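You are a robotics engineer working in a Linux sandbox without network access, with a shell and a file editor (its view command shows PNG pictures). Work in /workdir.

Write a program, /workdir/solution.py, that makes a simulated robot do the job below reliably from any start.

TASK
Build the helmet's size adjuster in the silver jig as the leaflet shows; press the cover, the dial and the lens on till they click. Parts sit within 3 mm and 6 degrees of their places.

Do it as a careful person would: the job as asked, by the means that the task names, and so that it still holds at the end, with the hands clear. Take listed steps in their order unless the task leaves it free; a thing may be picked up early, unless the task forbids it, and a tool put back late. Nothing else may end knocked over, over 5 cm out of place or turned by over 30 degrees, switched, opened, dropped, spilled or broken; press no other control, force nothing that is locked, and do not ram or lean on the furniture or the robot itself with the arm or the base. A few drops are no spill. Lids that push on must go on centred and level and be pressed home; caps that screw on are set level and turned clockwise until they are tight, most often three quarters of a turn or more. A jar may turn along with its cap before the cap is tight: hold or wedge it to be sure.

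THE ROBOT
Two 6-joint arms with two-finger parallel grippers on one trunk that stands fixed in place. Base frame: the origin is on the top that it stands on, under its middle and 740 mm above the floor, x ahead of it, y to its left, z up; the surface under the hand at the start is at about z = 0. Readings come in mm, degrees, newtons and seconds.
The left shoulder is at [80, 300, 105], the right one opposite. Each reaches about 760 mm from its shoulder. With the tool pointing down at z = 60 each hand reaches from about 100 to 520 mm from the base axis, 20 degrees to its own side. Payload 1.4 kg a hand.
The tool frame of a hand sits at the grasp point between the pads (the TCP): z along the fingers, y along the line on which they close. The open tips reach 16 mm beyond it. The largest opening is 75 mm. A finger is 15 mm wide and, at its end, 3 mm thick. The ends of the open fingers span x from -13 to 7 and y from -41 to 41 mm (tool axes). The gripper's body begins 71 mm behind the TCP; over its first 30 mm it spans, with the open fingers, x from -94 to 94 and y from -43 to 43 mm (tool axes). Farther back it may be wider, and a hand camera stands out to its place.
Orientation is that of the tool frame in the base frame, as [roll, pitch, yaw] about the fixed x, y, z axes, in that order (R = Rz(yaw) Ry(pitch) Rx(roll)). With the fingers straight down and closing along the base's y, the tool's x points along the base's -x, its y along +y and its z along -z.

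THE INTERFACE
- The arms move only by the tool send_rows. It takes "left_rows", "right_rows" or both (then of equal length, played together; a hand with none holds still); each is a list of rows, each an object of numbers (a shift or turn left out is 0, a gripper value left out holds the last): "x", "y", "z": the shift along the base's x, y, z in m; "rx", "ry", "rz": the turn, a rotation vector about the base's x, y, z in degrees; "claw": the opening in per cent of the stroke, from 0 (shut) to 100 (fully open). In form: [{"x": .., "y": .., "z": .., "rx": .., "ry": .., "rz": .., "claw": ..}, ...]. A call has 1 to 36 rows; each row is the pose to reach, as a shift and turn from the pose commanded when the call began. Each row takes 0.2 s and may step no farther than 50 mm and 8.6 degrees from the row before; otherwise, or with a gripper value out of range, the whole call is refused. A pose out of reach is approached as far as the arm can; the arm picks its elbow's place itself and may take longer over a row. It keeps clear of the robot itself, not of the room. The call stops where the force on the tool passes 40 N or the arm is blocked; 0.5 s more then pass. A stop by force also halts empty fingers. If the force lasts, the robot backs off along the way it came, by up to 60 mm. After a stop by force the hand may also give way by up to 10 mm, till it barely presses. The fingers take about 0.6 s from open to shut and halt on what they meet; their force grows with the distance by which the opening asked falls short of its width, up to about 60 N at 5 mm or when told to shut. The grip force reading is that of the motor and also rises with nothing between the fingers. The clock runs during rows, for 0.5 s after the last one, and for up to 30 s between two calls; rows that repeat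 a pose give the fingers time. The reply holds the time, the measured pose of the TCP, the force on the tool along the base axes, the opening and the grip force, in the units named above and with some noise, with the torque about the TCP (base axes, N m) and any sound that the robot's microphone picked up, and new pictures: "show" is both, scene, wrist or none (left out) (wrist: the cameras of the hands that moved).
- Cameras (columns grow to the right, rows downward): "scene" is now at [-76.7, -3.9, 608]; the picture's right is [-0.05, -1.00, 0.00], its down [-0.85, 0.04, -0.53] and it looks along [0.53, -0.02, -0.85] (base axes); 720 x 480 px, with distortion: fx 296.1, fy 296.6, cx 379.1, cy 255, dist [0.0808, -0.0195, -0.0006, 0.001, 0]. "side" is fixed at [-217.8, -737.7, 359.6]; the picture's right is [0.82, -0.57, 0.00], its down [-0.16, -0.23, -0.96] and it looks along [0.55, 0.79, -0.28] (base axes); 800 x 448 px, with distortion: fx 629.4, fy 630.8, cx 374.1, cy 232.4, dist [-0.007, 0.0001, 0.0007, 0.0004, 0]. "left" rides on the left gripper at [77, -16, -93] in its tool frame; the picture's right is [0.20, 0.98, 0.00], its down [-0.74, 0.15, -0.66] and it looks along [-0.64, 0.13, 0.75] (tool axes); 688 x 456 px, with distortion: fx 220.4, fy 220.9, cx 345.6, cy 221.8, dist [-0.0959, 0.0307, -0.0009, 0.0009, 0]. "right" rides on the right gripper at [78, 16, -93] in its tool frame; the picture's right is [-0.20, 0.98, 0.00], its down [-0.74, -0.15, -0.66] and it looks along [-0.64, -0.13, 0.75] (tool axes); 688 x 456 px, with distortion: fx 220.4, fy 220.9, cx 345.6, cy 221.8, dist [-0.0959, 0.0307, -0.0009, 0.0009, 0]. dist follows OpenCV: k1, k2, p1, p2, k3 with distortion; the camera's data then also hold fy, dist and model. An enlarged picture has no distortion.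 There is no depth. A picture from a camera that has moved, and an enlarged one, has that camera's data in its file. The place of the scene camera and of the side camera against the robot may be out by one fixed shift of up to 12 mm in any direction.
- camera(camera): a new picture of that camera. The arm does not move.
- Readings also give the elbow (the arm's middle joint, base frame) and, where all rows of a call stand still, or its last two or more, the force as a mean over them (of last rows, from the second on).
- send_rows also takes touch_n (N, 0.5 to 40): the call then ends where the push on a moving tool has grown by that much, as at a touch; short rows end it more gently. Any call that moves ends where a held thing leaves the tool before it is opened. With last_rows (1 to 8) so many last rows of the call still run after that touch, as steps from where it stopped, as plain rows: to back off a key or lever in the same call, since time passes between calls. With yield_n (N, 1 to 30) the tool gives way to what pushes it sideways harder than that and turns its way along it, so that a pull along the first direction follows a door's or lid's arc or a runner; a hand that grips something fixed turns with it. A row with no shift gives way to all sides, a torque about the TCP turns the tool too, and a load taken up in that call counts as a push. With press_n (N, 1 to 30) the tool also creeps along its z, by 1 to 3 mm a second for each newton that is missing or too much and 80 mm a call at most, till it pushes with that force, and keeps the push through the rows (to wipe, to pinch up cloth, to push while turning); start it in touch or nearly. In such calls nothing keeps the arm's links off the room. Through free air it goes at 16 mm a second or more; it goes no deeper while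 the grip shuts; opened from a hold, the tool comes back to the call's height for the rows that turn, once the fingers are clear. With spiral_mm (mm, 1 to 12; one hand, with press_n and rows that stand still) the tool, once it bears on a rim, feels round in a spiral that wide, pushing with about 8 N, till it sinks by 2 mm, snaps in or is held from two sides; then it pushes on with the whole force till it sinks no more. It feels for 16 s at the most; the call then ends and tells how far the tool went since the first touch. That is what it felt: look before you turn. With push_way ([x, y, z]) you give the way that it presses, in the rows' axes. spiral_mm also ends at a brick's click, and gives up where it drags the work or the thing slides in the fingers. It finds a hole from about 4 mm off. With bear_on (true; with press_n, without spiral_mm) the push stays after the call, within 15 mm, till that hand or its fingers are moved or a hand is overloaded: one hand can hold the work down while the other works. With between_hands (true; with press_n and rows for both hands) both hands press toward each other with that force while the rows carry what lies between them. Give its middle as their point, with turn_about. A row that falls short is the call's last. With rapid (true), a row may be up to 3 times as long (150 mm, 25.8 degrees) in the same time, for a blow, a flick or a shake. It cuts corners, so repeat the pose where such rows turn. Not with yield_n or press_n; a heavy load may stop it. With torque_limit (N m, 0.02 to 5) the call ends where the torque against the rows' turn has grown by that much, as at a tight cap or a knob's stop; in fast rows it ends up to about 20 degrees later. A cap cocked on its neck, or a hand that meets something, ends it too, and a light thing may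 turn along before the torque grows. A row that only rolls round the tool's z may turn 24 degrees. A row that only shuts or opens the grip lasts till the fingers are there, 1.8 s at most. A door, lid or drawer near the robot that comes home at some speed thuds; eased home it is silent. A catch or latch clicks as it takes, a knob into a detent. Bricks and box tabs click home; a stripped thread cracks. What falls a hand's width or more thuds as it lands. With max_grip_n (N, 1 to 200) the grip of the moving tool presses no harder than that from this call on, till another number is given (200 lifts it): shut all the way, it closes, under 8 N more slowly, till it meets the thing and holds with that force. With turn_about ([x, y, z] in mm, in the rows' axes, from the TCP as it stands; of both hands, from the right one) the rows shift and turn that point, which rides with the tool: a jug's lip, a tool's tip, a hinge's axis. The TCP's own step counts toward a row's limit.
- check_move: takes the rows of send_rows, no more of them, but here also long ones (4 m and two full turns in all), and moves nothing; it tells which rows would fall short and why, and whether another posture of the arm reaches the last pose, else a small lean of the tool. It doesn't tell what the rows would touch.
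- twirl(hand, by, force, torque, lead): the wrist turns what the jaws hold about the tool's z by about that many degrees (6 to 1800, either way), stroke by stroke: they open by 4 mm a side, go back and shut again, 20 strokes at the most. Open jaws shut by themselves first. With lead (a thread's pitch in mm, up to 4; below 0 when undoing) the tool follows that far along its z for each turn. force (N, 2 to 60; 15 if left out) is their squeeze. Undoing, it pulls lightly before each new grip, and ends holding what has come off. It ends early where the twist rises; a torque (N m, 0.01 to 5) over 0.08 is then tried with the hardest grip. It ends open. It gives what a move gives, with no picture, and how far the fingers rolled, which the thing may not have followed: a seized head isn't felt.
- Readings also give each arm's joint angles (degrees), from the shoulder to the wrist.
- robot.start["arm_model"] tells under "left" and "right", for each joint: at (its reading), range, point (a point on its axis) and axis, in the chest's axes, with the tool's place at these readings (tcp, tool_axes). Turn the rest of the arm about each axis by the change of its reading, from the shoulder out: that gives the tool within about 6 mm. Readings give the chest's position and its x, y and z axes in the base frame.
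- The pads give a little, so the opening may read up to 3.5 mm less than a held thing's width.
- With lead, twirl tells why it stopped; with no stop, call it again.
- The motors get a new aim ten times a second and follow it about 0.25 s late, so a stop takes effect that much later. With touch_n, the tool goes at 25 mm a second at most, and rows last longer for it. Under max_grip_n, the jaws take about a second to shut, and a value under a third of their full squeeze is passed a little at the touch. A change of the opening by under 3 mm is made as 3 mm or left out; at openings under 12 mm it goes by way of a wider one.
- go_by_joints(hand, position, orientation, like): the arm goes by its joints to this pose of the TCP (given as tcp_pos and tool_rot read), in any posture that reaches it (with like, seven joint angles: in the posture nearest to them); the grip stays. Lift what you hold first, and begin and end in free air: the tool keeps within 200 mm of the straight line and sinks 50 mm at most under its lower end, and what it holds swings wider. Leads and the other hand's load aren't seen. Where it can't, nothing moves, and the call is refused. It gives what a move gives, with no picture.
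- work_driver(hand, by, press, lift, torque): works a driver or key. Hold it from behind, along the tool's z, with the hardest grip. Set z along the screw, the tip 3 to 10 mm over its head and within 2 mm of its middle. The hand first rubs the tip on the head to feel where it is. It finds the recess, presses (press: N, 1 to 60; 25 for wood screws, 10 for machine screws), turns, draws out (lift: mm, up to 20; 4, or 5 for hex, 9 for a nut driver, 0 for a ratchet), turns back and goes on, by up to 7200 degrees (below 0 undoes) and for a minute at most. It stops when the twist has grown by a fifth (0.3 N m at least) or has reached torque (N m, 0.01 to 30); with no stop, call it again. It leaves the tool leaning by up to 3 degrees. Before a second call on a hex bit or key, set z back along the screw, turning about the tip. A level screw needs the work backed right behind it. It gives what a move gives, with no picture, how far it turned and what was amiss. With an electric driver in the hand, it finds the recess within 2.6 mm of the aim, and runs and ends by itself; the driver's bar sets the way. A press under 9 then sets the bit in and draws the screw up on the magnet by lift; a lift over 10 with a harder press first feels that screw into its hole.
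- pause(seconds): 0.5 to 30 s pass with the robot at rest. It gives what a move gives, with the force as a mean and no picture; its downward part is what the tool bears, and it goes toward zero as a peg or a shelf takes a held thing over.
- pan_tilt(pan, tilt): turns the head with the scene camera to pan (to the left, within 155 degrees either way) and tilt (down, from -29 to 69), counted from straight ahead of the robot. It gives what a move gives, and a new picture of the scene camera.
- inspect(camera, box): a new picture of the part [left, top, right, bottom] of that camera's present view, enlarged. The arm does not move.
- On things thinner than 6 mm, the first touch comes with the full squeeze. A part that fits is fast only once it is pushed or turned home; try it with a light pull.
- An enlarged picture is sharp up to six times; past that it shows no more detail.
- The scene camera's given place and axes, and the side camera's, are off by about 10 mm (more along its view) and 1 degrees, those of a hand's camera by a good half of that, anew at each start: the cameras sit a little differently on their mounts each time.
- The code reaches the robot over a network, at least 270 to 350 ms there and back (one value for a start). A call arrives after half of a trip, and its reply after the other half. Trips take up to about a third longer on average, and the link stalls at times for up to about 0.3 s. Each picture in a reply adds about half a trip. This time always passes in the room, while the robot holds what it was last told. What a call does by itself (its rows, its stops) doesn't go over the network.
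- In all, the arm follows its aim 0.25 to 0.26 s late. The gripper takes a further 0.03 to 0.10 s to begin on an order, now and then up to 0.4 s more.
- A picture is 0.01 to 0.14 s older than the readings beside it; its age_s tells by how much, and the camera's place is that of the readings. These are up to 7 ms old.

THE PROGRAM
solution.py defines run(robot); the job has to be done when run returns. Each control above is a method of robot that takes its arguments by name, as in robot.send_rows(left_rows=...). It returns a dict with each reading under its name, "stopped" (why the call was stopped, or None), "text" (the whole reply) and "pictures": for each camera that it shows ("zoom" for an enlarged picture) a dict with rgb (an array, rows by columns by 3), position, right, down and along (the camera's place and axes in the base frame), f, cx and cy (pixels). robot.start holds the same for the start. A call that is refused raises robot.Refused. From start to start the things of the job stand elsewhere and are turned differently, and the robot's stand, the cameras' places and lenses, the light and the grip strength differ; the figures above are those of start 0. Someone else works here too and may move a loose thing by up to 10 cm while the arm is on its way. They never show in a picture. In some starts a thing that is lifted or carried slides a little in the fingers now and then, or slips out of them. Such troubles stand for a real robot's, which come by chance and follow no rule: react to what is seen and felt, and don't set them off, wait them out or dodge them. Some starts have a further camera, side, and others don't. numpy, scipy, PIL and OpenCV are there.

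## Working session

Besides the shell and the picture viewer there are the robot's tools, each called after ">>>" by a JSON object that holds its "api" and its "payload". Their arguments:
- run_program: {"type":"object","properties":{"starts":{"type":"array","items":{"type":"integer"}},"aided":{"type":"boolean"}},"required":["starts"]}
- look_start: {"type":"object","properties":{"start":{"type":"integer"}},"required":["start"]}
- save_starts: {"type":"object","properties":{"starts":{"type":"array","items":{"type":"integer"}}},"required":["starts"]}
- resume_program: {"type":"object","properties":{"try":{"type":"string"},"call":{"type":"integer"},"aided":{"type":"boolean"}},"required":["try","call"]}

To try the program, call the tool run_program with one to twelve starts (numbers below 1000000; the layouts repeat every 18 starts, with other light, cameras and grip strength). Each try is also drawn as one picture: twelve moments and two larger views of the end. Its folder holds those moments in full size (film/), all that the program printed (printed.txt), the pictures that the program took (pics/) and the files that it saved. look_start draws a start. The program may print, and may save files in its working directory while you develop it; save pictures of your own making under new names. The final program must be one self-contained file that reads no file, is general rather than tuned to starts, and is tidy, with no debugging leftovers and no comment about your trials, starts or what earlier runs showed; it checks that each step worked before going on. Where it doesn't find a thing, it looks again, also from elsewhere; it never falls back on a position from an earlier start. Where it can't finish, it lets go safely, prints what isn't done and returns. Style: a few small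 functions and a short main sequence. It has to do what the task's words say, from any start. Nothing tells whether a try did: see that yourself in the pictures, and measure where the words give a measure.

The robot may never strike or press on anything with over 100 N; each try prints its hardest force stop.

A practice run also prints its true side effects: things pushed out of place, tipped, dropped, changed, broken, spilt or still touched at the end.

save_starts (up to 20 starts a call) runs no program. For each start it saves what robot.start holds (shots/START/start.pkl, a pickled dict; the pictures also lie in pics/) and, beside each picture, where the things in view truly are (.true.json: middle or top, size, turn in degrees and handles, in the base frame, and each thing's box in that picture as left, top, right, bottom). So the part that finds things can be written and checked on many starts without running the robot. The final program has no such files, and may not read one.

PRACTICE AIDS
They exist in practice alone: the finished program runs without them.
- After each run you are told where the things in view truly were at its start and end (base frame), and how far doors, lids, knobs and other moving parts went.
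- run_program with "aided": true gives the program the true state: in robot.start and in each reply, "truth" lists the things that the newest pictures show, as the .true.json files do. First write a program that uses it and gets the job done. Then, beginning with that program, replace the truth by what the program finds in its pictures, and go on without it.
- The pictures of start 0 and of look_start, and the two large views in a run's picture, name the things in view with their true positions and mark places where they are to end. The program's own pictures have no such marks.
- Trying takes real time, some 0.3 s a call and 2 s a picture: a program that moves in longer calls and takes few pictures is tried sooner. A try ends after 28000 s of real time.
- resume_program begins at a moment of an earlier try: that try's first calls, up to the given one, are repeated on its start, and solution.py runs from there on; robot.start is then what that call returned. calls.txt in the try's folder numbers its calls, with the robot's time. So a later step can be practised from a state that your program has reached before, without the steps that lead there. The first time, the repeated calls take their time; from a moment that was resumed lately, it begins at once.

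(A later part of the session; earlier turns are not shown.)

```bash
cd /workdir && head -60 runs/028_start209/log.txt | cut -c1-220; ls runs/028_start209; ls runs/028_start209/film | head
```

```text
== cover
  snapshot call 210
  plan cover left  cost 55 tilt 0 lean 0 x 30 room 5.0 [-18.2 217.0  79.4   0.2  -0.4  -1.9]
     go room 31 [-0.9 -3.5  4.7 -0.5  0.2  0.7] F [-1.5, -2.1, 1.8] open 22.3
     go room 27 [ 3.7 -3.4  1.4 -0.1 -0.2  0.2] F [-0.5, 0.1, 0.6] open 49.9
  #1 cover rough 0.13 [10.5 -1.1 17.8 -0.7 -2.0  7.9] at [206.3 255.6  16.7] tilt 2
TROUBLE the cover isn't where it seemed to be
     go room 28 [-0.6 -1.1 -1.4 -0.1 -0.0 -0.0] F [1.3, -2.6, -1.3] open 57.8
  stand 0.81 [ -7.4 -10.3   6.6  -0.3  -0.5   0.5]
  #2 search leaflet 5.3 (463,-90,-0 t1); jig 5.6 (291,-90,0 t0); rail tray 6.1 (371,189,-2 t1); peg tray 5.5 (354,-369,0 t0); cover 2.9 (100,249,-1 t1); ratchet ring 5.3 (352,-386,10 t24); spacer 2.0 (356,-431,11 t0); di
  snapshot call 225
  plan cover right  cost 116 tilt 40 lean 40 x -30 room 2.1 [ 74.6 503.6  68.9 -15.2  37.6  65.1]
  CHECK 26 [ 74.6 503.6  96.9 -15.2  37.6  65.1] right hand would fall short: row 26 (row 26: the arm would meet the robot's body; short by 10.0 mm and 0.0 degrees; no clear posture reaches the last pose from here)
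  CHECK 25 [ 74.6 503.6  96.9 -15.2  37.6  65.1] right hand would fall short: row 25 (row 25: the arm would meet the robot's body; short by 10.0 mm and 0.0 degrees; no clear posture reaches the last pose from here)
  CHECK 24 [ 74.6 503.6  96.9 -15.2  37.6  65.1] right hand would fall short: row 24 (row 24: the arm would meet the robot's body; short by 11.0 mm and 0.0 degrees; no clear posture reaches the last pose from here)
  CHECK 27 [ 74.6 503.6  96.9 -15.2  37.6  65.1] right hand would fall short: row 27 (row 27: the arm would meet the robot's body; short by 12.0 mm and 0.0 degrees; no clear posture reaches the last pose from here)
  CHECK 24 [ 74.6 503.6  96.9 -15.2  37.6  65.1] right hand would fall short: row 24 (row 24: the arm would meet the robot's body; short by 11.0 mm and 0.0 degrees; no clear posture reaches the last pose from here)
  CHECK 25 [ 74.6 503.6  96.9 -15.2  37.6  65.1] right hand would fall short: row 25 (row 25: the arm would meet the robot's body; short by 10.0 mm and 0.0 degrees; no clear posture reaches the last pose from here)
  CHECK 26 [ 74.6 503.6  96.9 -15.2  37.6  65.1] right hand would fall short: row 26 (row 26: the arm would meet the robot's body; short by 10.0 mm and 0.0 degrees; no clear posture reaches the last pose from here)
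  CHECK 25 [ 74.6 503.6  96.9 -15.2  37.6  65.1] right hand would fall short: row 25 (row 25: the arm would meet the robot's body; short by 10.0 mm and 0.0 degrees; no clear posture reaches the last pose from here)
  CHECK 23 [ 74.6 503.6  96.9 -15.2  37.6  65.1] right hand would fall short: row 23 (row 23: the arm would meet the robot's body; short by 12.0 mm and 0.0 degrees; no clear posture reaches the last pose from here)
  CHECK 25 [ 74.6 503.6  96.9 -15.2  37.6  65.1] right hand would fall short: row 25 (row 25: the arm would meet the robot's body; short by 10.0 mm and 0.0 degrees; no clear posture reaches the last pose from here)
  CHECK 25 [ 74.6 503.6  96.9 -15.2  37.6  65.1] right hand would fall short: row 25 (row 25: the arm would meet the robot's body; short by 10.0 mm and 0.0 degrees; no clear posture reaches the last pose from here)
  CHECK 24 [ 74.6 503.6  96.9 -15.2  37.6  65.1] right hand would fall short: row 24 (row 24: the arm would meet the robot's body; short by 10.0 mm and 0.0 degrees; no clear posture reaches the last pose from here)
  plan cover right DRAG cost 134 tilt 30 lean 30 x -33 room 12.1 [ 72.6 490.0  63.3 -22.6  20.0 -51.7]
  CHECK 26 [ 72.6 490.0  91.3 -22.6  20.0 -51.7] right hand would fall short: row 26 (row 26: the arm would meet the robot's body; short by 9.0 mm and 0.0 degrees; no clear posture reaches the last pose from here; it doe
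  CHECK 25 [ 72.6 490.0  91.3 -22.6  20.0 -51.7] right hand would fall short: row 25 (row 25: the arm would meet the robot's body; short by 9.0 mm and 0.0 degrees; no clear posture reaches the last pose from here; it doe
  CHECK 24 [ 72.6 490.0  91.3 -22.6  20.0 -51.7] right hand would fall short: row 24 (row 24: the arm would meet the robot's body; short by 10.0 mm and 0.0 degrees; no clear posture reaches the last pose from here; it do
  CHECK 22 [ 72.6 490.0  91.3 -22.6  20.0 -51.7] right hand would fall short: row 22 (row 22: the arm would meet the robot's body; short by 10.0 mm and 0.0 degrees; no clear posture reaches the last pose from here; it do
  CHECK 21 [ 72.6 490.0  91.3 -22.6  20.0 -51.7] right hand would fall short: row 21 (row 21: the arm would meet the robot's body; short by 13.0 mm and 0.0 degrees; no clear posture reaches the last pose from here; it do
  CHECK 24 [ 72.6 490.0  91.3 -22.6  20.0 -51.7] right hand would fall short: row 24 (row 24: the arm would meet the robot's body; short by 11.0 mm and 0.0 degrees; no clear posture reaches the last pose from here; it do
  CHECK 20 [ 72.6 490.0  91.3 -22.6  20.0 -51.7] right hand would fall short: row 20 (row 20: the arm would meet the robot's body; short by 7.0 mm and 0.0 degrees; no clear posture reaches the last pose from here; it doe
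  CHECK 21 [ 72.6 490.0  91.3 -22.6  20.0 -51.7] right hand would fall short: row 21 (row 21: the arm would meet the robot's body; short by 13.0 mm and 0.0 degrees; no clear posture reaches the last pose from here; it do
  CHECK 19 [ 72.6 490.0  91.3 -22.6  20.0 -51.7] right hand would fall short: row 19 (row 19: the arm would meet the robot's body; short by 9.0 mm and 0.0 degrees; no clear posture reaches the last pose from here; it doe
  CHECK 21 [ 72.6 490.0  91.3 -22.6  20.0 -51.7] right hand would fall short: row 21 (row 21: the arm would meet the robot's body; short by 10.0 mm and 0.0 degrees; no clear posture reaches the last pose from here; it do
  CHECK 19 [ 72.6 490.0  91.3 -22.6  20.0 -51.7] right hand would fall short: row 17, 18, 19 (row 17: the arm would meet the robot's body; short by 29.0 mm and 0.0 degrees; no clear posture reaches the last pose from her
  CHECK 20 [ 72.6 490.0  91.3 -22.6  20.0 -51.7] right hand would fall short: row 18, 19, 20 (row 18: the arm would meet the robot's body; short by 38.0 mm and 0.0 degrees; no clear posture reaches the last pose from her
  plan cover right DRAG cost 135 tilt 36 lean 35 x -33 room 10.4 [ 77.9 453.7  69.4 -34.9   4.0 -48.8]
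  CHECK 24 [ 77.9 453.7  97.4 -34.9   4.0 -48.8] right hand would fall short: row 23, 24 (row 23: the arm would meet the robot's body; short by 9.0 mm and 0.0 degrees; no clear posture reaches the last pose from here; it
  CHECK 25 [ 77.9 453.7  97.4 -34.9   4.0 -48.8] right hand would fall short: row 24, 25 (row 24: the arm would meet the robot's body; short by 10.0 mm and 0.0 degrees; no clear posture reaches the last pose from here; i
  CHECK 26 [ 77.9 453.7  97.4 -34.9   4.0 -48.8] right hand would fall short: row 25, 26 (row 25: the arm would meet the robot's body; short by 10.0 mm and 0.0 degrees; no clear posture reaches the last pose from here; i
  CHECK 24 [ 77.9 453.7  97.4 -34.9   4.0 -48.8] right hand would fall short: row 22, 23, 24 (row 22: the arm would meet the robot's body; short by 6.0 mm and 1.0 degrees; no clear posture reaches the last pose from here
  CHECK 23 [ 77.9 453.7  97.4 -34.9   4.0 -48.8] right hand would fall short: row 22, 23 (row 22: the arm would meet the robot's body; short by 9.0 mm and 0.0 degrees; no clear posture reaches the last pose from here; it
  CHECK 22 [ 77.9 453.7  97.4 -34.9   4.0 -48.8] right hand would fall short: row 17, 18, 21, 22 (row 17: the arm would meet the robot's body; short by 8.0 mm and 1.0 degrees; no clear posture reaches the last pose from 
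  CHECK 20 [ 77.9 453.7  97.4 -34.9   4.0 -48.8] right hand would fall short: row 15, 16, 17, 18, 19, 20 (row 15: the arm would meet the robot's body; short by 11.0 mm and 0.0 degrees; no clear posture reaches the last p
  CHECK 21 [ 77.9 453.7  97.4 -34.9   4.0 -48.8] right hand would fall short: row 20, 21 (row 20: the arm would meet the robot's body; short by 9.0 mm and 0.0 degrees; no clear posture reaches the last pose from here; it
  CHECK 21 [ 77.9 453.7  97.4 -34.9   4.0 -48.8] right hand would fall short: row 17, 20, 21 (row 17: the arm would meet the robot's body; short by 18.0 mm and 2.0 degrees; no clear posture reaches the last pose from her
  CHECK 20 [ 77.9 453.7  97.4 -34.9   4.0 -48.8] right hand would fall short: row 16, 17, 18, 19, 20 (row 16: the arm would meet the robot's body; short by 61.0 mm and 0.0 degrees; no clear posture reaches the last pose 
  CHECK 21 [ 77.9 453.7  97.4 -34.9   4.0 -48.8] right hand would fall short: row 17, 18, 19, 20, 21 (row 17: the arm would meet the robot's body; short by 30.0 mm and 4.0 degrees; no clear posture reaches the last pose 
  CHECK 19 [ 77.9 453.7  97.4 -34.9   4.0 -48.8] right hand would fall short: row 15, 16, 17, 18, 19 (row 15: the arm would meet the robot's body; short by 28.0 mm and 0.0 degrees; no clear posture reaches the last pose 
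  plan cover right DRAG cost 135 tilt 36 lean 35 x -33 room 10.4 [ 73.9 488.2  68.9 -28.1  22.4 -19.3]
  CHECK 26 [ 73.9 488.2  96.9 -28.1  22.4 -19.3] right hand would fall short: row 25, 26 (row 25: the arm would meet the robot's body; short by 13.0 mm and 0.0 degrees; no clear posture reaches the last pose from here)
  CHECK 22 [ 73.9 488.2  96.9 -28.1  22.4 -19.3] right hand would fall short: row 21, 22 (row 21: the arm would meet the robot's body; short by 12.0 mm and 0.0 degrees; no clear posture reaches the last pose from here)
  CHECK 22 [ 73.9 488.2  96.9 -28.1  22.4 -19.3] right hand would fall short: row 21, 22 (row 21: the arm would meet the robot's body; short by 12.0 mm and 0.0 degrees; no clear posture reaches the last pose from here)
  CHECK 25 [ 73.9 488.2  96.9 -28.1  22.4 -19.3] right hand would fall short: row 24, 25 (row 24: the arm would meet the robot's body; short by 10.0 mm and 0.0 degrees; no clear posture reaches the last pose from here)
  CHECK 21 [ 73.9 488.2  96.9 -28.1  22.4 -19.3] right hand would fall short: row 20, 21 (row 20: the arm would meet the robot's body; short by 13.0 mm and 0.0 degrees; no clear posture reaches the last pose from here)
  CHECK 24 [ 73.9 488.2  96.9 -28.1  22.4 -19.3] right hand would fall short: row 23, 24 (row 23: the arm would meet the robot's body; short by 10.0 mm and 0.0 degrees; no clear posture reaches the last pose from here)
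  CHECK 21 [ 73.9 488.2  96.9 -28.1  22.4 -19.3] right hand would fall short: row 20, 21 (row 20: the arm would meet the robot's body; short by 12.0 mm and 0.0 degrees; no clear posture reaches the last pose from here)
  CHECK 24 [ 73.9 488.2  96.9 -28.1  22.4 -19.3] right hand would fall short: row 23, 24 (row 23: the arm would meet the robot's body; short by 8.0 mm and 0.0 degrees; no clear posture reaches the last pose from here)
  CHECK 21 [ 73.9 488.2  96.9 -28.1  22.4 -19.3] right hand would fall short: row 20, 21 (row 20: the arm would meet the robot's body; short by 11.0 mm and 0.0 degrees; no clear posture reaches the last pose from here)
calls.txt
film
film.png
log.txt
ov
pics
printed.txt
solution.py
trace.txt
00_0s.png
01_61s.png
02_99s.png
03_143s.png
04_202s.png
05_285s.png
06_432s.png
07_601s.png
08_787s.png
09_921s.png
```

```bash
cd /workdir && grep -v CHECK runs/028_start209/log.txt | cut -c1-170 | sed -n 10,70p; ls runs/028_start209/pics | head -50; ls runs/028_start209/ov | head -30; cat src/c_shapes.py
```

```text
  #2 search leaflet 5.3 (463,-90,-0 t1); jig 5.6 (291,-90,0 t0); rail tray 6.1 (371,189,-2 t1); peg tray 5.5 (354,-369,0 t0); cover 2.9 (100,249,-1 t1); ratchet ring 5.3 
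  snapshot call 225
  plan cover right  cost 116 tilt 40 lean 40 x -30 room 2.1 [ 74.6 503.6  68.9 -15.2  37.6  65.1]
  plan cover right DRAG cost 134 tilt 30 lean 30 x -33 room 12.1 [ 72.6 490.0  63.3 -22.6  20.0 -51.7]
  plan cover right DRAG cost 135 tilt 36 lean 35 x -33 room 10.4 [ 77.9 453.7  69.4 -34.9   4.0 -48.8]
  plan cover right DRAG cost 135 tilt 36 lean 35 x -33 room 10.4 [ 73.9 488.2  68.9 -28.1  22.4 -19.3]
  plan cover left DRAG cost 137 tilt 36 lean 36 x -33 room 6.8 [-48.7 228.1  39.0  34.8  -8.0 -43.5]
  plan cover left DRAG cost 137 tilt 36 lean 36 x -33 room 10.4 [-29.9 222.4  38.3  35.6   2.1  50.0]
     go room 27 [ 0.5  0.7  2.9 -0.2 -0.3  0.3] F [-0.1, 0.8, 0.9] open 0.0
  #3 cover rough 0.74 [-5.8  3.2 -0.3  0.4  0.2 -0.4] at [ 94.1 252.4  -1.1] tilt 1
  #4 cover fine 0.85 [-0.1 -0.2 -0.0  0.2  0.0  0.1] at [ 94.0 252.2  -1.2] tilt 1
  drag [ 65.8 -23.9   0.0]
     touch [-0.1 -0.7 -4.0 -0.4 -0.3  0.5] F [0.1, -1.3, 4.2] open 0.0
     dragged [ 42.2 -14.6  -9.0   2.2   6.3   0.3] F [-4.8, 1.1, 4.2] open 0.0
  #5 cover rough 0.30 [-34.1  11.6 -10.1  10.4  -6.2   0.1] at [125.7 239.9 -11.2] tilt 12
TROUBLE the cover didn't follow the fingers
     go room 35 [ 2.9 -0.8 -2.5 -0.6  0.4  0.1] F [0.9, -1.3, -1.9] open 8.0
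  stand 0.81 [ -7.5 -10.3   6.6  -0.3  -0.4   0.5]
  #6 search leaflet 5.4 (463,-90,-0 t1); jig 5.6 (291,-90,0 t0); rail tray 6.1 (371,189,-2 t1); peg tray 5.5 (354,-369,0 t0); cover 2.9 (100,249,-1 t1); ratchet ring 5.3 
  snapshot call 305
  plan cover left DRAG cost 138 tilt 36 lean 35 x -33 room 10.6 [-65.9 218.1  39.7  35.3  -0.8 -53.7]
     go room 27 [-2.2  1.7  3.2 -0.3 -0.1  0.3] F [0.5, -0.9, 0.6] open 0.0
  #7 cover rough 0.82 [-5.5 -0.6 -1.3 -1.0  1.2 -0.3] at [ 94.7 248.2  -2.2] tilt 2
  #8 cover fine 0.76 [-2.9 -0.7 -2.3 -3.1  2.0  0.1] at [ 91.8 247.5  -4.5] tilt 6
  drag [ 65.8 -23.9   0.0]
     touch [ 0.2 -1.3  0.0 -0.1 -0.4 -0.3] F [0.6, -2.1, 6.5] open 0.0
     dragged [43.9 -9.4 -5.6  4.1  4.8  1.9] F [-4.6, 1.1, 4.1] open 0.0
  #9 cover rough 0.23 [-16.2  -2.1   6.5   7.7  -4.9  -0.2] at [141.4 221.5   2.0] tilt 4
TROUBLE the cover didn't follow the fingers
     go room 37 [ 1.3 -0.2 -1.2 -0.7 -0.2 -0.3] F [-1.9, 1.6, 1.2] open 8.0
  stand 0.82 [ -7.5 -10.3   6.6  -0.3  -0.5   0.5]
  #10 search leaflet 5.4 (463,-90,-0 t1); jig 5.6 (291,-90,0 t0); rail tray 6.1 (371,189,-2 t1); peg tray 5.5 (354,-369,0 t0); cover 3.2 (100,250,-1 t1); ratchet ring 5.3
  snapshot call 330
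  plan cover right DRAG cost 140 tilt 36 lean 36 x -33 room 10.4 [ 68.6 526.2  38.4  -8.7  34.6 -52.0]
     go room 13 [-0.4  3.1  1.6 -0.3  0.4 -0.0] F [-3.2, -8.6, -1.2] open 0.0
  #11 cover rough 0.73 [ 7.3 11.1  8.0  1.6 -0.2 -0.3] at [106.9 261.6   7.1] tilt 1
  plan cover right  cost 109 tilt 40 lean 41 x -30 room 3.1 [ 74.1 511.4  75.4 -17.0  37.7  64.9]
     go room 30 [ 4.0 -1.1 -8.1 -0.8  0.1 -0.4] F [1.3, 1.3, 0.0] open 49.4
  #12 cover rough 0.72 [-2.6  3.2  3.0  1.1 -0.9  0.0] at [104.2 264.8  10.1] tilt 3
  plan cover right DRAG cost 135 tilt 30 lean 32 x -33 room 15.2 [ 72.8 496.3  72.2 -25.8  19.4 -52.3]
     go room -5 [-2.7  2.1 12.9  0.6 -0.9  0.5] F [-0.2, -0.3, -0.2] open 0.0
  #13 cover rough 0.79 [ 2.3 -2.0 -0.8 -0.8  0.3  0.1] at [106.6 262.9   9.2] tilt 2
  #14 cover fine 0.83 [-0.6 -0.1  0.5  0.4 -0.1  0.2] at [105.9 262.7   9.8] tilt 2
  drag [ 53.6 -45.0   0.0]
     touch [ 0.6  1.2 -3.4  0.7 -0.1 -0.5] F [0.8, -0.3, 3.6] open 0.0
     dragged [ 33.8 -24.8 -13.1   5.8   3.2   2.1] F [-2.9, 2.9, 4.0] open 0.0
  #15 cover rough 0.24 [-40.9  16.1  12.0 -10.2   7.3  -1.5] at [118.7 233.9  21.7] tilt 11
TROUBLE the cover didn't follow the fingers
     go room 30 [ 4.6 -1.3  2.3 -0.3 -0.2  0.3] F [-0.6, -2.3, 0.2] open 8.0
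  stand 0.82 [ -7.5 -10.2   6.7  -0.4  -0.4   0.5]
  #16 search leaflet 5.4 (463,-90,-0 t1); jig 5.6 (291,-90,0 t0); rail tray 6.1 (371,189,-2 t1); peg tray 5.5 (354,-369,0 t0); cover 3.2 (100,251,-1 t0); ratchet ring 5.3
  snapshot call 372
  plan cover right DRAG cost 140 tilt 36 lean 36 x -33 room 10.5 [ 68.6 526.2  38.6  -8.8  34.6 -52.1]
  plan cover left DRAG cost 163 tilt 36 lean 36 x -33 room 10.5 [-29.8 221.2  38.6  35.5   2.4  49.9]
     go room 26 [-2.3 -0.7  2.7 -0.1 -0.5  0.3] F [0.7, -0.2, -0.2] open 0.0
  #17 cover rough 0.75 [-5.9  3.1  0.0  0.4  0.4 -0.2] at [ 93.6 253.8  -0.9] tilt 1
  #18 cover fine 0.83 [-0.0 -0.0  0.0  0.0 -0.0  0.1] at [ 93.5 253.8  -0.9] tilt 1
  drag [ 65.8 -23.9   0.0]
     touch [ 1.6  0.3 -4.2 -0.5 -0.9  0.4] F [1.1, 0.0, 4.9] open 0.0
     dragged [ 44.7 -13.7  -9.2   1.9   5.4   0.0] F [-4.3, 1.3, 4.5] open 0.0
  #19 cover rough 0.25 [-26.6   2.5  -4.2  14.3  -4.1   4.7] at [132.7 232.3  -5.1] tilt 15
245_zoom.json
245_zoom.png
246_scene.json
246_scene.png
251_zoom.json
251_zoom.png
257_zoom.json
257_zoom.png
258_zoom.json
258_zoom.png
259_zoom.json
259_zoom.png
260_zoom.json
260_zoom.png
261_zoom.json
261_zoom.png
262_zoom.json
262_zoom.png
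320_zoom.json
320_zoom.png
325_zoom.json
325_zoom.png
334_zoom.json
334_zoom.png
339_zoom.json
339_zoom.png
340_zoom.json
340_zoom.png
341_zoom.json
341_zoom.png
342_zoom.json
342_zoom.png
343_zoom.json
343_zoom.png
344_zoom.json
344_zoom.png
348_zoom.json
348_zoom.png
352_zoom.json
352_zoom.png
361_zoom.json
361_zoom.png
366_zoom.json
366_zoom.png
367_zoom.json
367_zoom.png
368_zoom.json
368_zoom.png
369_zoom.json
369_zoom.png
001.jpg
001.pkl
002.jpg
002.pkl
003.jpg
003.pkl
004.jpg
004.pkl
005.jpg
005.pkl
006.jpg
006.pkl
007.jpg
007.pkl
008.jpg
008.pkl
009.jpg
009.pkl
010.jpg
010.pkl
011.jpg
011.pkl
012.jpg
012.pkl
013.jpg
013.pkl
014.jpg
014.pkl
015.jpg
015.pkl


# ---------------------------------------------------------------- the things (mm; x along the length, z up)

def jig_shape(pad=(90.0, 127.0), pad_side=14.0, pad_tops=(14.55, 17.15), pin=115.0, pin_top=24.85):
    s = Shape()
    shoulder, face = rect(-145, 145, -39.8, 39.8, 10.8), rect(-145, 145, -39.8, 39.8, 11.95, inset=1)
    s.stack(rect(-145, 145, -39.8, 39.8, 0), shoulder, face, edges=False)
    s.loop(shoulder)
    s.loop(face)
    for end, top in zip((-1, 1), pad_tops):
        s.stack(*(rect(end * pad[0], end * pad[1], -pad_side, pad_side, z) for z in (12, top)))
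        s.pin(2.5, top, pin_top, end * pin)
        for side in (-1, 1):
            s.circle(3.84, 12.1, end * 135, side * 30)
            for x0, x1, y0 in (29, 38.5, 16.5), (38.5, 45, 13):
                block = end * x0, end * x1, side * y0, side * 23
                s.stack(rect(*block, 12), rect(*block, 16.4), rect(*block, 18, inset=1.5))
    return s


def rail_tray_shape():
    s = Shape(2.0)
    s.stack(*(rect(-85, 85, -57.5, 57.5, z) for z in (0, 4)))
    for x in -49, 29:
        s.stack(*(rect(x - 4, x + 4, -51, 51, z) for z in (4, 12)))
    for x, y in itertools.product((-77, 77), (-50, 50)):
        s.circle(3.8, 4.5, x, y)
    return s


def peg_tray_shape():
    s = Shape(2.0)
    s.stack(*(rect(-89.5, 89.5, -24, 24, z) for z in (0, 6)))
    for x, r in (-60, 5), (0, 9), (60, 8):
        s.drum(r, 6, 14, x)
        s.circle(r, 6.1, x)
    for x, y in itertools.product((-83, 83), (-18, 18)):
        s.circle(3.8, 6.5, x, y)
    return s


def leaflet_shape(half=209.5, run=0.56, foot=4.6, frame=7.65):
    """The leaning leaflet; its origin is the middle of its front foot."""
    s = Shape(3.0)
    s.solid(rect(-half, half, -2, 191, 0) + rect(-half, half, 263 * run, 191, 265))
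    for inset in 0, frame:
        corners = (-1, 120), (-1, inset), (1, inset), (1, 120)
        s.line(*[(k * (half - inset), z * run - 2.5, foot + z) for k, z in corners])
    return s


def stand_shape():
    """The robot's own stand: the mast, and the feet and plates of the arms."""
    s = Shape()
    s.drum(54, 0, 48, limb=False)
    s.drum(45, 48, 110, limb=False)
    s.solid(rect(-35, 20, -22, 22, 110) + rect(-150, -70, -25, 25, 400))
    for k in (-1, 1):
        s.stack(rect(25, 95, k * 200, k * 400, 0), rect(25, 95, k * 200, k * 400, 2), edges=False)
        s.drum(42, 2, 60, 60, k * 300, limb=False)
        s.drum(62, 60, 140, 60, k * 300, limb=False)
        for a, b in ((25, 208), (25, 270)), ((95, 210), (95, 270)), ((33, 200), (87, 200)):
            s.line((a[0], k * a[1], 2.05), (b[0], k * b[1], 2.05))
        for x, y in itertools.product((40, 80), (210, 250)):
            s.circle(3, 2.05, x, k * y)
    return s


def housing_shape(end=38.0, side=16.1, inner=12.67, floor=2.5, wall=10.77, chamfer=1.0, post=26.0):
    s = Shape()
    s.stack(rect(-end, end, -side, side, 0), rect(-end, end, -side, side, floor), edges=False)
    s.loop(rect(-end, end, -side, side, 0.1))
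    s.pin(2.5, floor, post)
    section = [(side, floor), (side, wall - chamfer), (side - chamfer, wall),
               (inner + chamfer, wall), (inner, wall - chamfer), (inner, floor)]
    for k in (-1, 1):
        s.line((k * end, -inner, floor), (k * end, inner, floor))
        ends = [[(x, k * y, z) for y, z in section] for x in (-end, end)]
        s.solid(ends[0] + ends[1])
        for corners in ends + list(zip(*ends))[1:5]:
            s.line(*corners)
    return s


def band_shape(end=75.5, side=11.9, thick=2.5, hole=(-64.7, 3.6), slot=(18.4, 68.6, 8.6),
               block=(-22.9, -3.8, 6.05, 14.1)):
    s = Shape()
    x0, x1, y = slot
    for piece in (-end, x0, -side, side), (x0, x1, -side, -y), (x0, x1, y, side), (x1, end, -side, side):
        s.stack(rect(*piece, 0), rect(*piece, thick), edges=False)
    for z in (0, thick):
        s.loop(rect(-end, end, -side, side, z))
        s.line((x0, y, z), (x0, -y, z), (x1, -y, z), (x1, y, z))
    s.circle(hole[1], thick, hole[0])
    foot, top = (rect(block[0], block[1], -block[2], block[2], z) for z in (thick, block[3]))
    s.solid(foot + top)
    s.loop(top)
    for column in zip(foot, top):
        s.line(*column)
    return s


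def cover_shape(end=37.9, side=19.38, under=7.45, top=9.8, hole=6.6, tab=(25.2, 19.0)):
    s = Shape()
    s.stack(rect(-end, end, -side, side, under), rect(-end, end, -side, side, top))
    s.circle(hole, top)
    for k in (-1, 1):
        s.stack(*(rect(-tab[0], tab[0], k * 16.6, k * tab[1], z) for z in (0, under)))
    return s


def pinion_shape(r=5.8, bore=2.92, top=23.3, chamfer=0.5, root=5.96, tip=7.24, gear=(1.4, 7.45)):
    s = Shape(0.5)
    s.drum(6.6, 0.5, 6.6, limb=False)
    s.drum(r, 9, top - chamfer - 0.1)
    s.bored_top(r, bore, top, chamfer)
    s.teeth(14, root, tip, gear)
    s.limbs.append((0, 0, tip - 0.12, *gear))
    s.circle(bore + chamfer, 0)
    s.circle(bore, chamfer)
    return s


def ring_shape(root=10.83, tip=12.4, bore=6.35, top=7.0, chamfer=0.5, foot=0.55):
    s = Shape(0.5)
    s.drum(11.4, 1.5, top - 1.5, limb=False)
    s.teeth(20, root, tip, (foot, top - chamfer))
    s.circle(bore + chamfer, top)
    s.circle(bore, top - chamfer)
    return s


def spacer_shape(r=9.5, bore=6.35, top=5.0, chamfer=0.5, foot=0.5):
    s = Shape(0.5)
    s.drum(r, foot, top - chamfer - 0.1)
    s.circle(r, foot)
    s.bored_top(r, bore, top, chamfer)
    return s


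def dial_shape(r=17.22, recess=10.98, top=19.0, chamfer=0.6):
    s = Shape(0.7)
    s.drum(17.7, 0, 12, limb=False)
    s.drum(r, 13, top - chamfer - 0.1)
    s.bored_top(r, recess, top, chamfer)
    return s


def board_shape(r=10.39, cell=6.05, top=9.3, lamp=(2.54, 10.8), foot=0.1):
    s = Shape(0.5)
    s.drum(r, foot, top)
    s.drum(lamp[0], top, lamp[1], limb=False)
    for z in foot, cell, top:
        s.circle(r, z)
    s.circle(*lamp)
    return s


def lens_shape(r=14.5, wall=7.8, crown=(13.45, 10.25), foot=0.55):
    s = Shape(0.7)
    s.drum(r, foot, wall)
    s.drum(crown[0] - 3, wall, 11.0, limb=False)
    for radius, z in (r, foot), (r, wall), crown:
        s.circle(radius, z)
    return s


def sketch(bore, *steps):
    """How a toothed round part looks from afar: smooth steps (radius, bottom, top) and a bore."""
    s = Shape(0.7)
    for r, bottom, top in steps:
        s.drum(r, bottom, top)
        s.circle(r + 0.05, bottom)
        s.circle(r + 0.05, top)
    for z in steps[0][1], steps[-1][2]:
        s.circle(bore, z)
    return s


def finger_shape(opening):
    """Both fingers in the tool frame, with those edges that the hand's camera sees against the background."""
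    s = Shape()
    for k in (-1, 1):
        outer_tip, kink, heel, tip, back_tip, bend, back, root = (
            (x, k * (opening / 2 + y), z) for x, y, z in
            [(5.6, 2.83, 16.44), (5.57, 7.58, -10.69), (5.58, 25.24, -53.01), (5.79, -0.54, 15.4),
             (-5.21, -0.06, 15.98), (-16.19, -0.07, 4.79), (-49.9, 2.13, -32.32), (6.03, 3.15, -53.06)])
        s.line(heel, kink, outer_tip, tip, back_tip, bend, back)
        waist = [(x, k * (opening / 2 + y), -10) for x in (5.5, -31) for y in (0.9, 7.5)]
        s.solid(waist + [outer_tip, tip, back_tip, bend, np.add(back_tip, (0, k * 2.8, 0))])
        s.solid(waist + [heel, root, back] + [(-60, k * (opening / 2 + y), -55) for y in (3, 25)])
    return s
```

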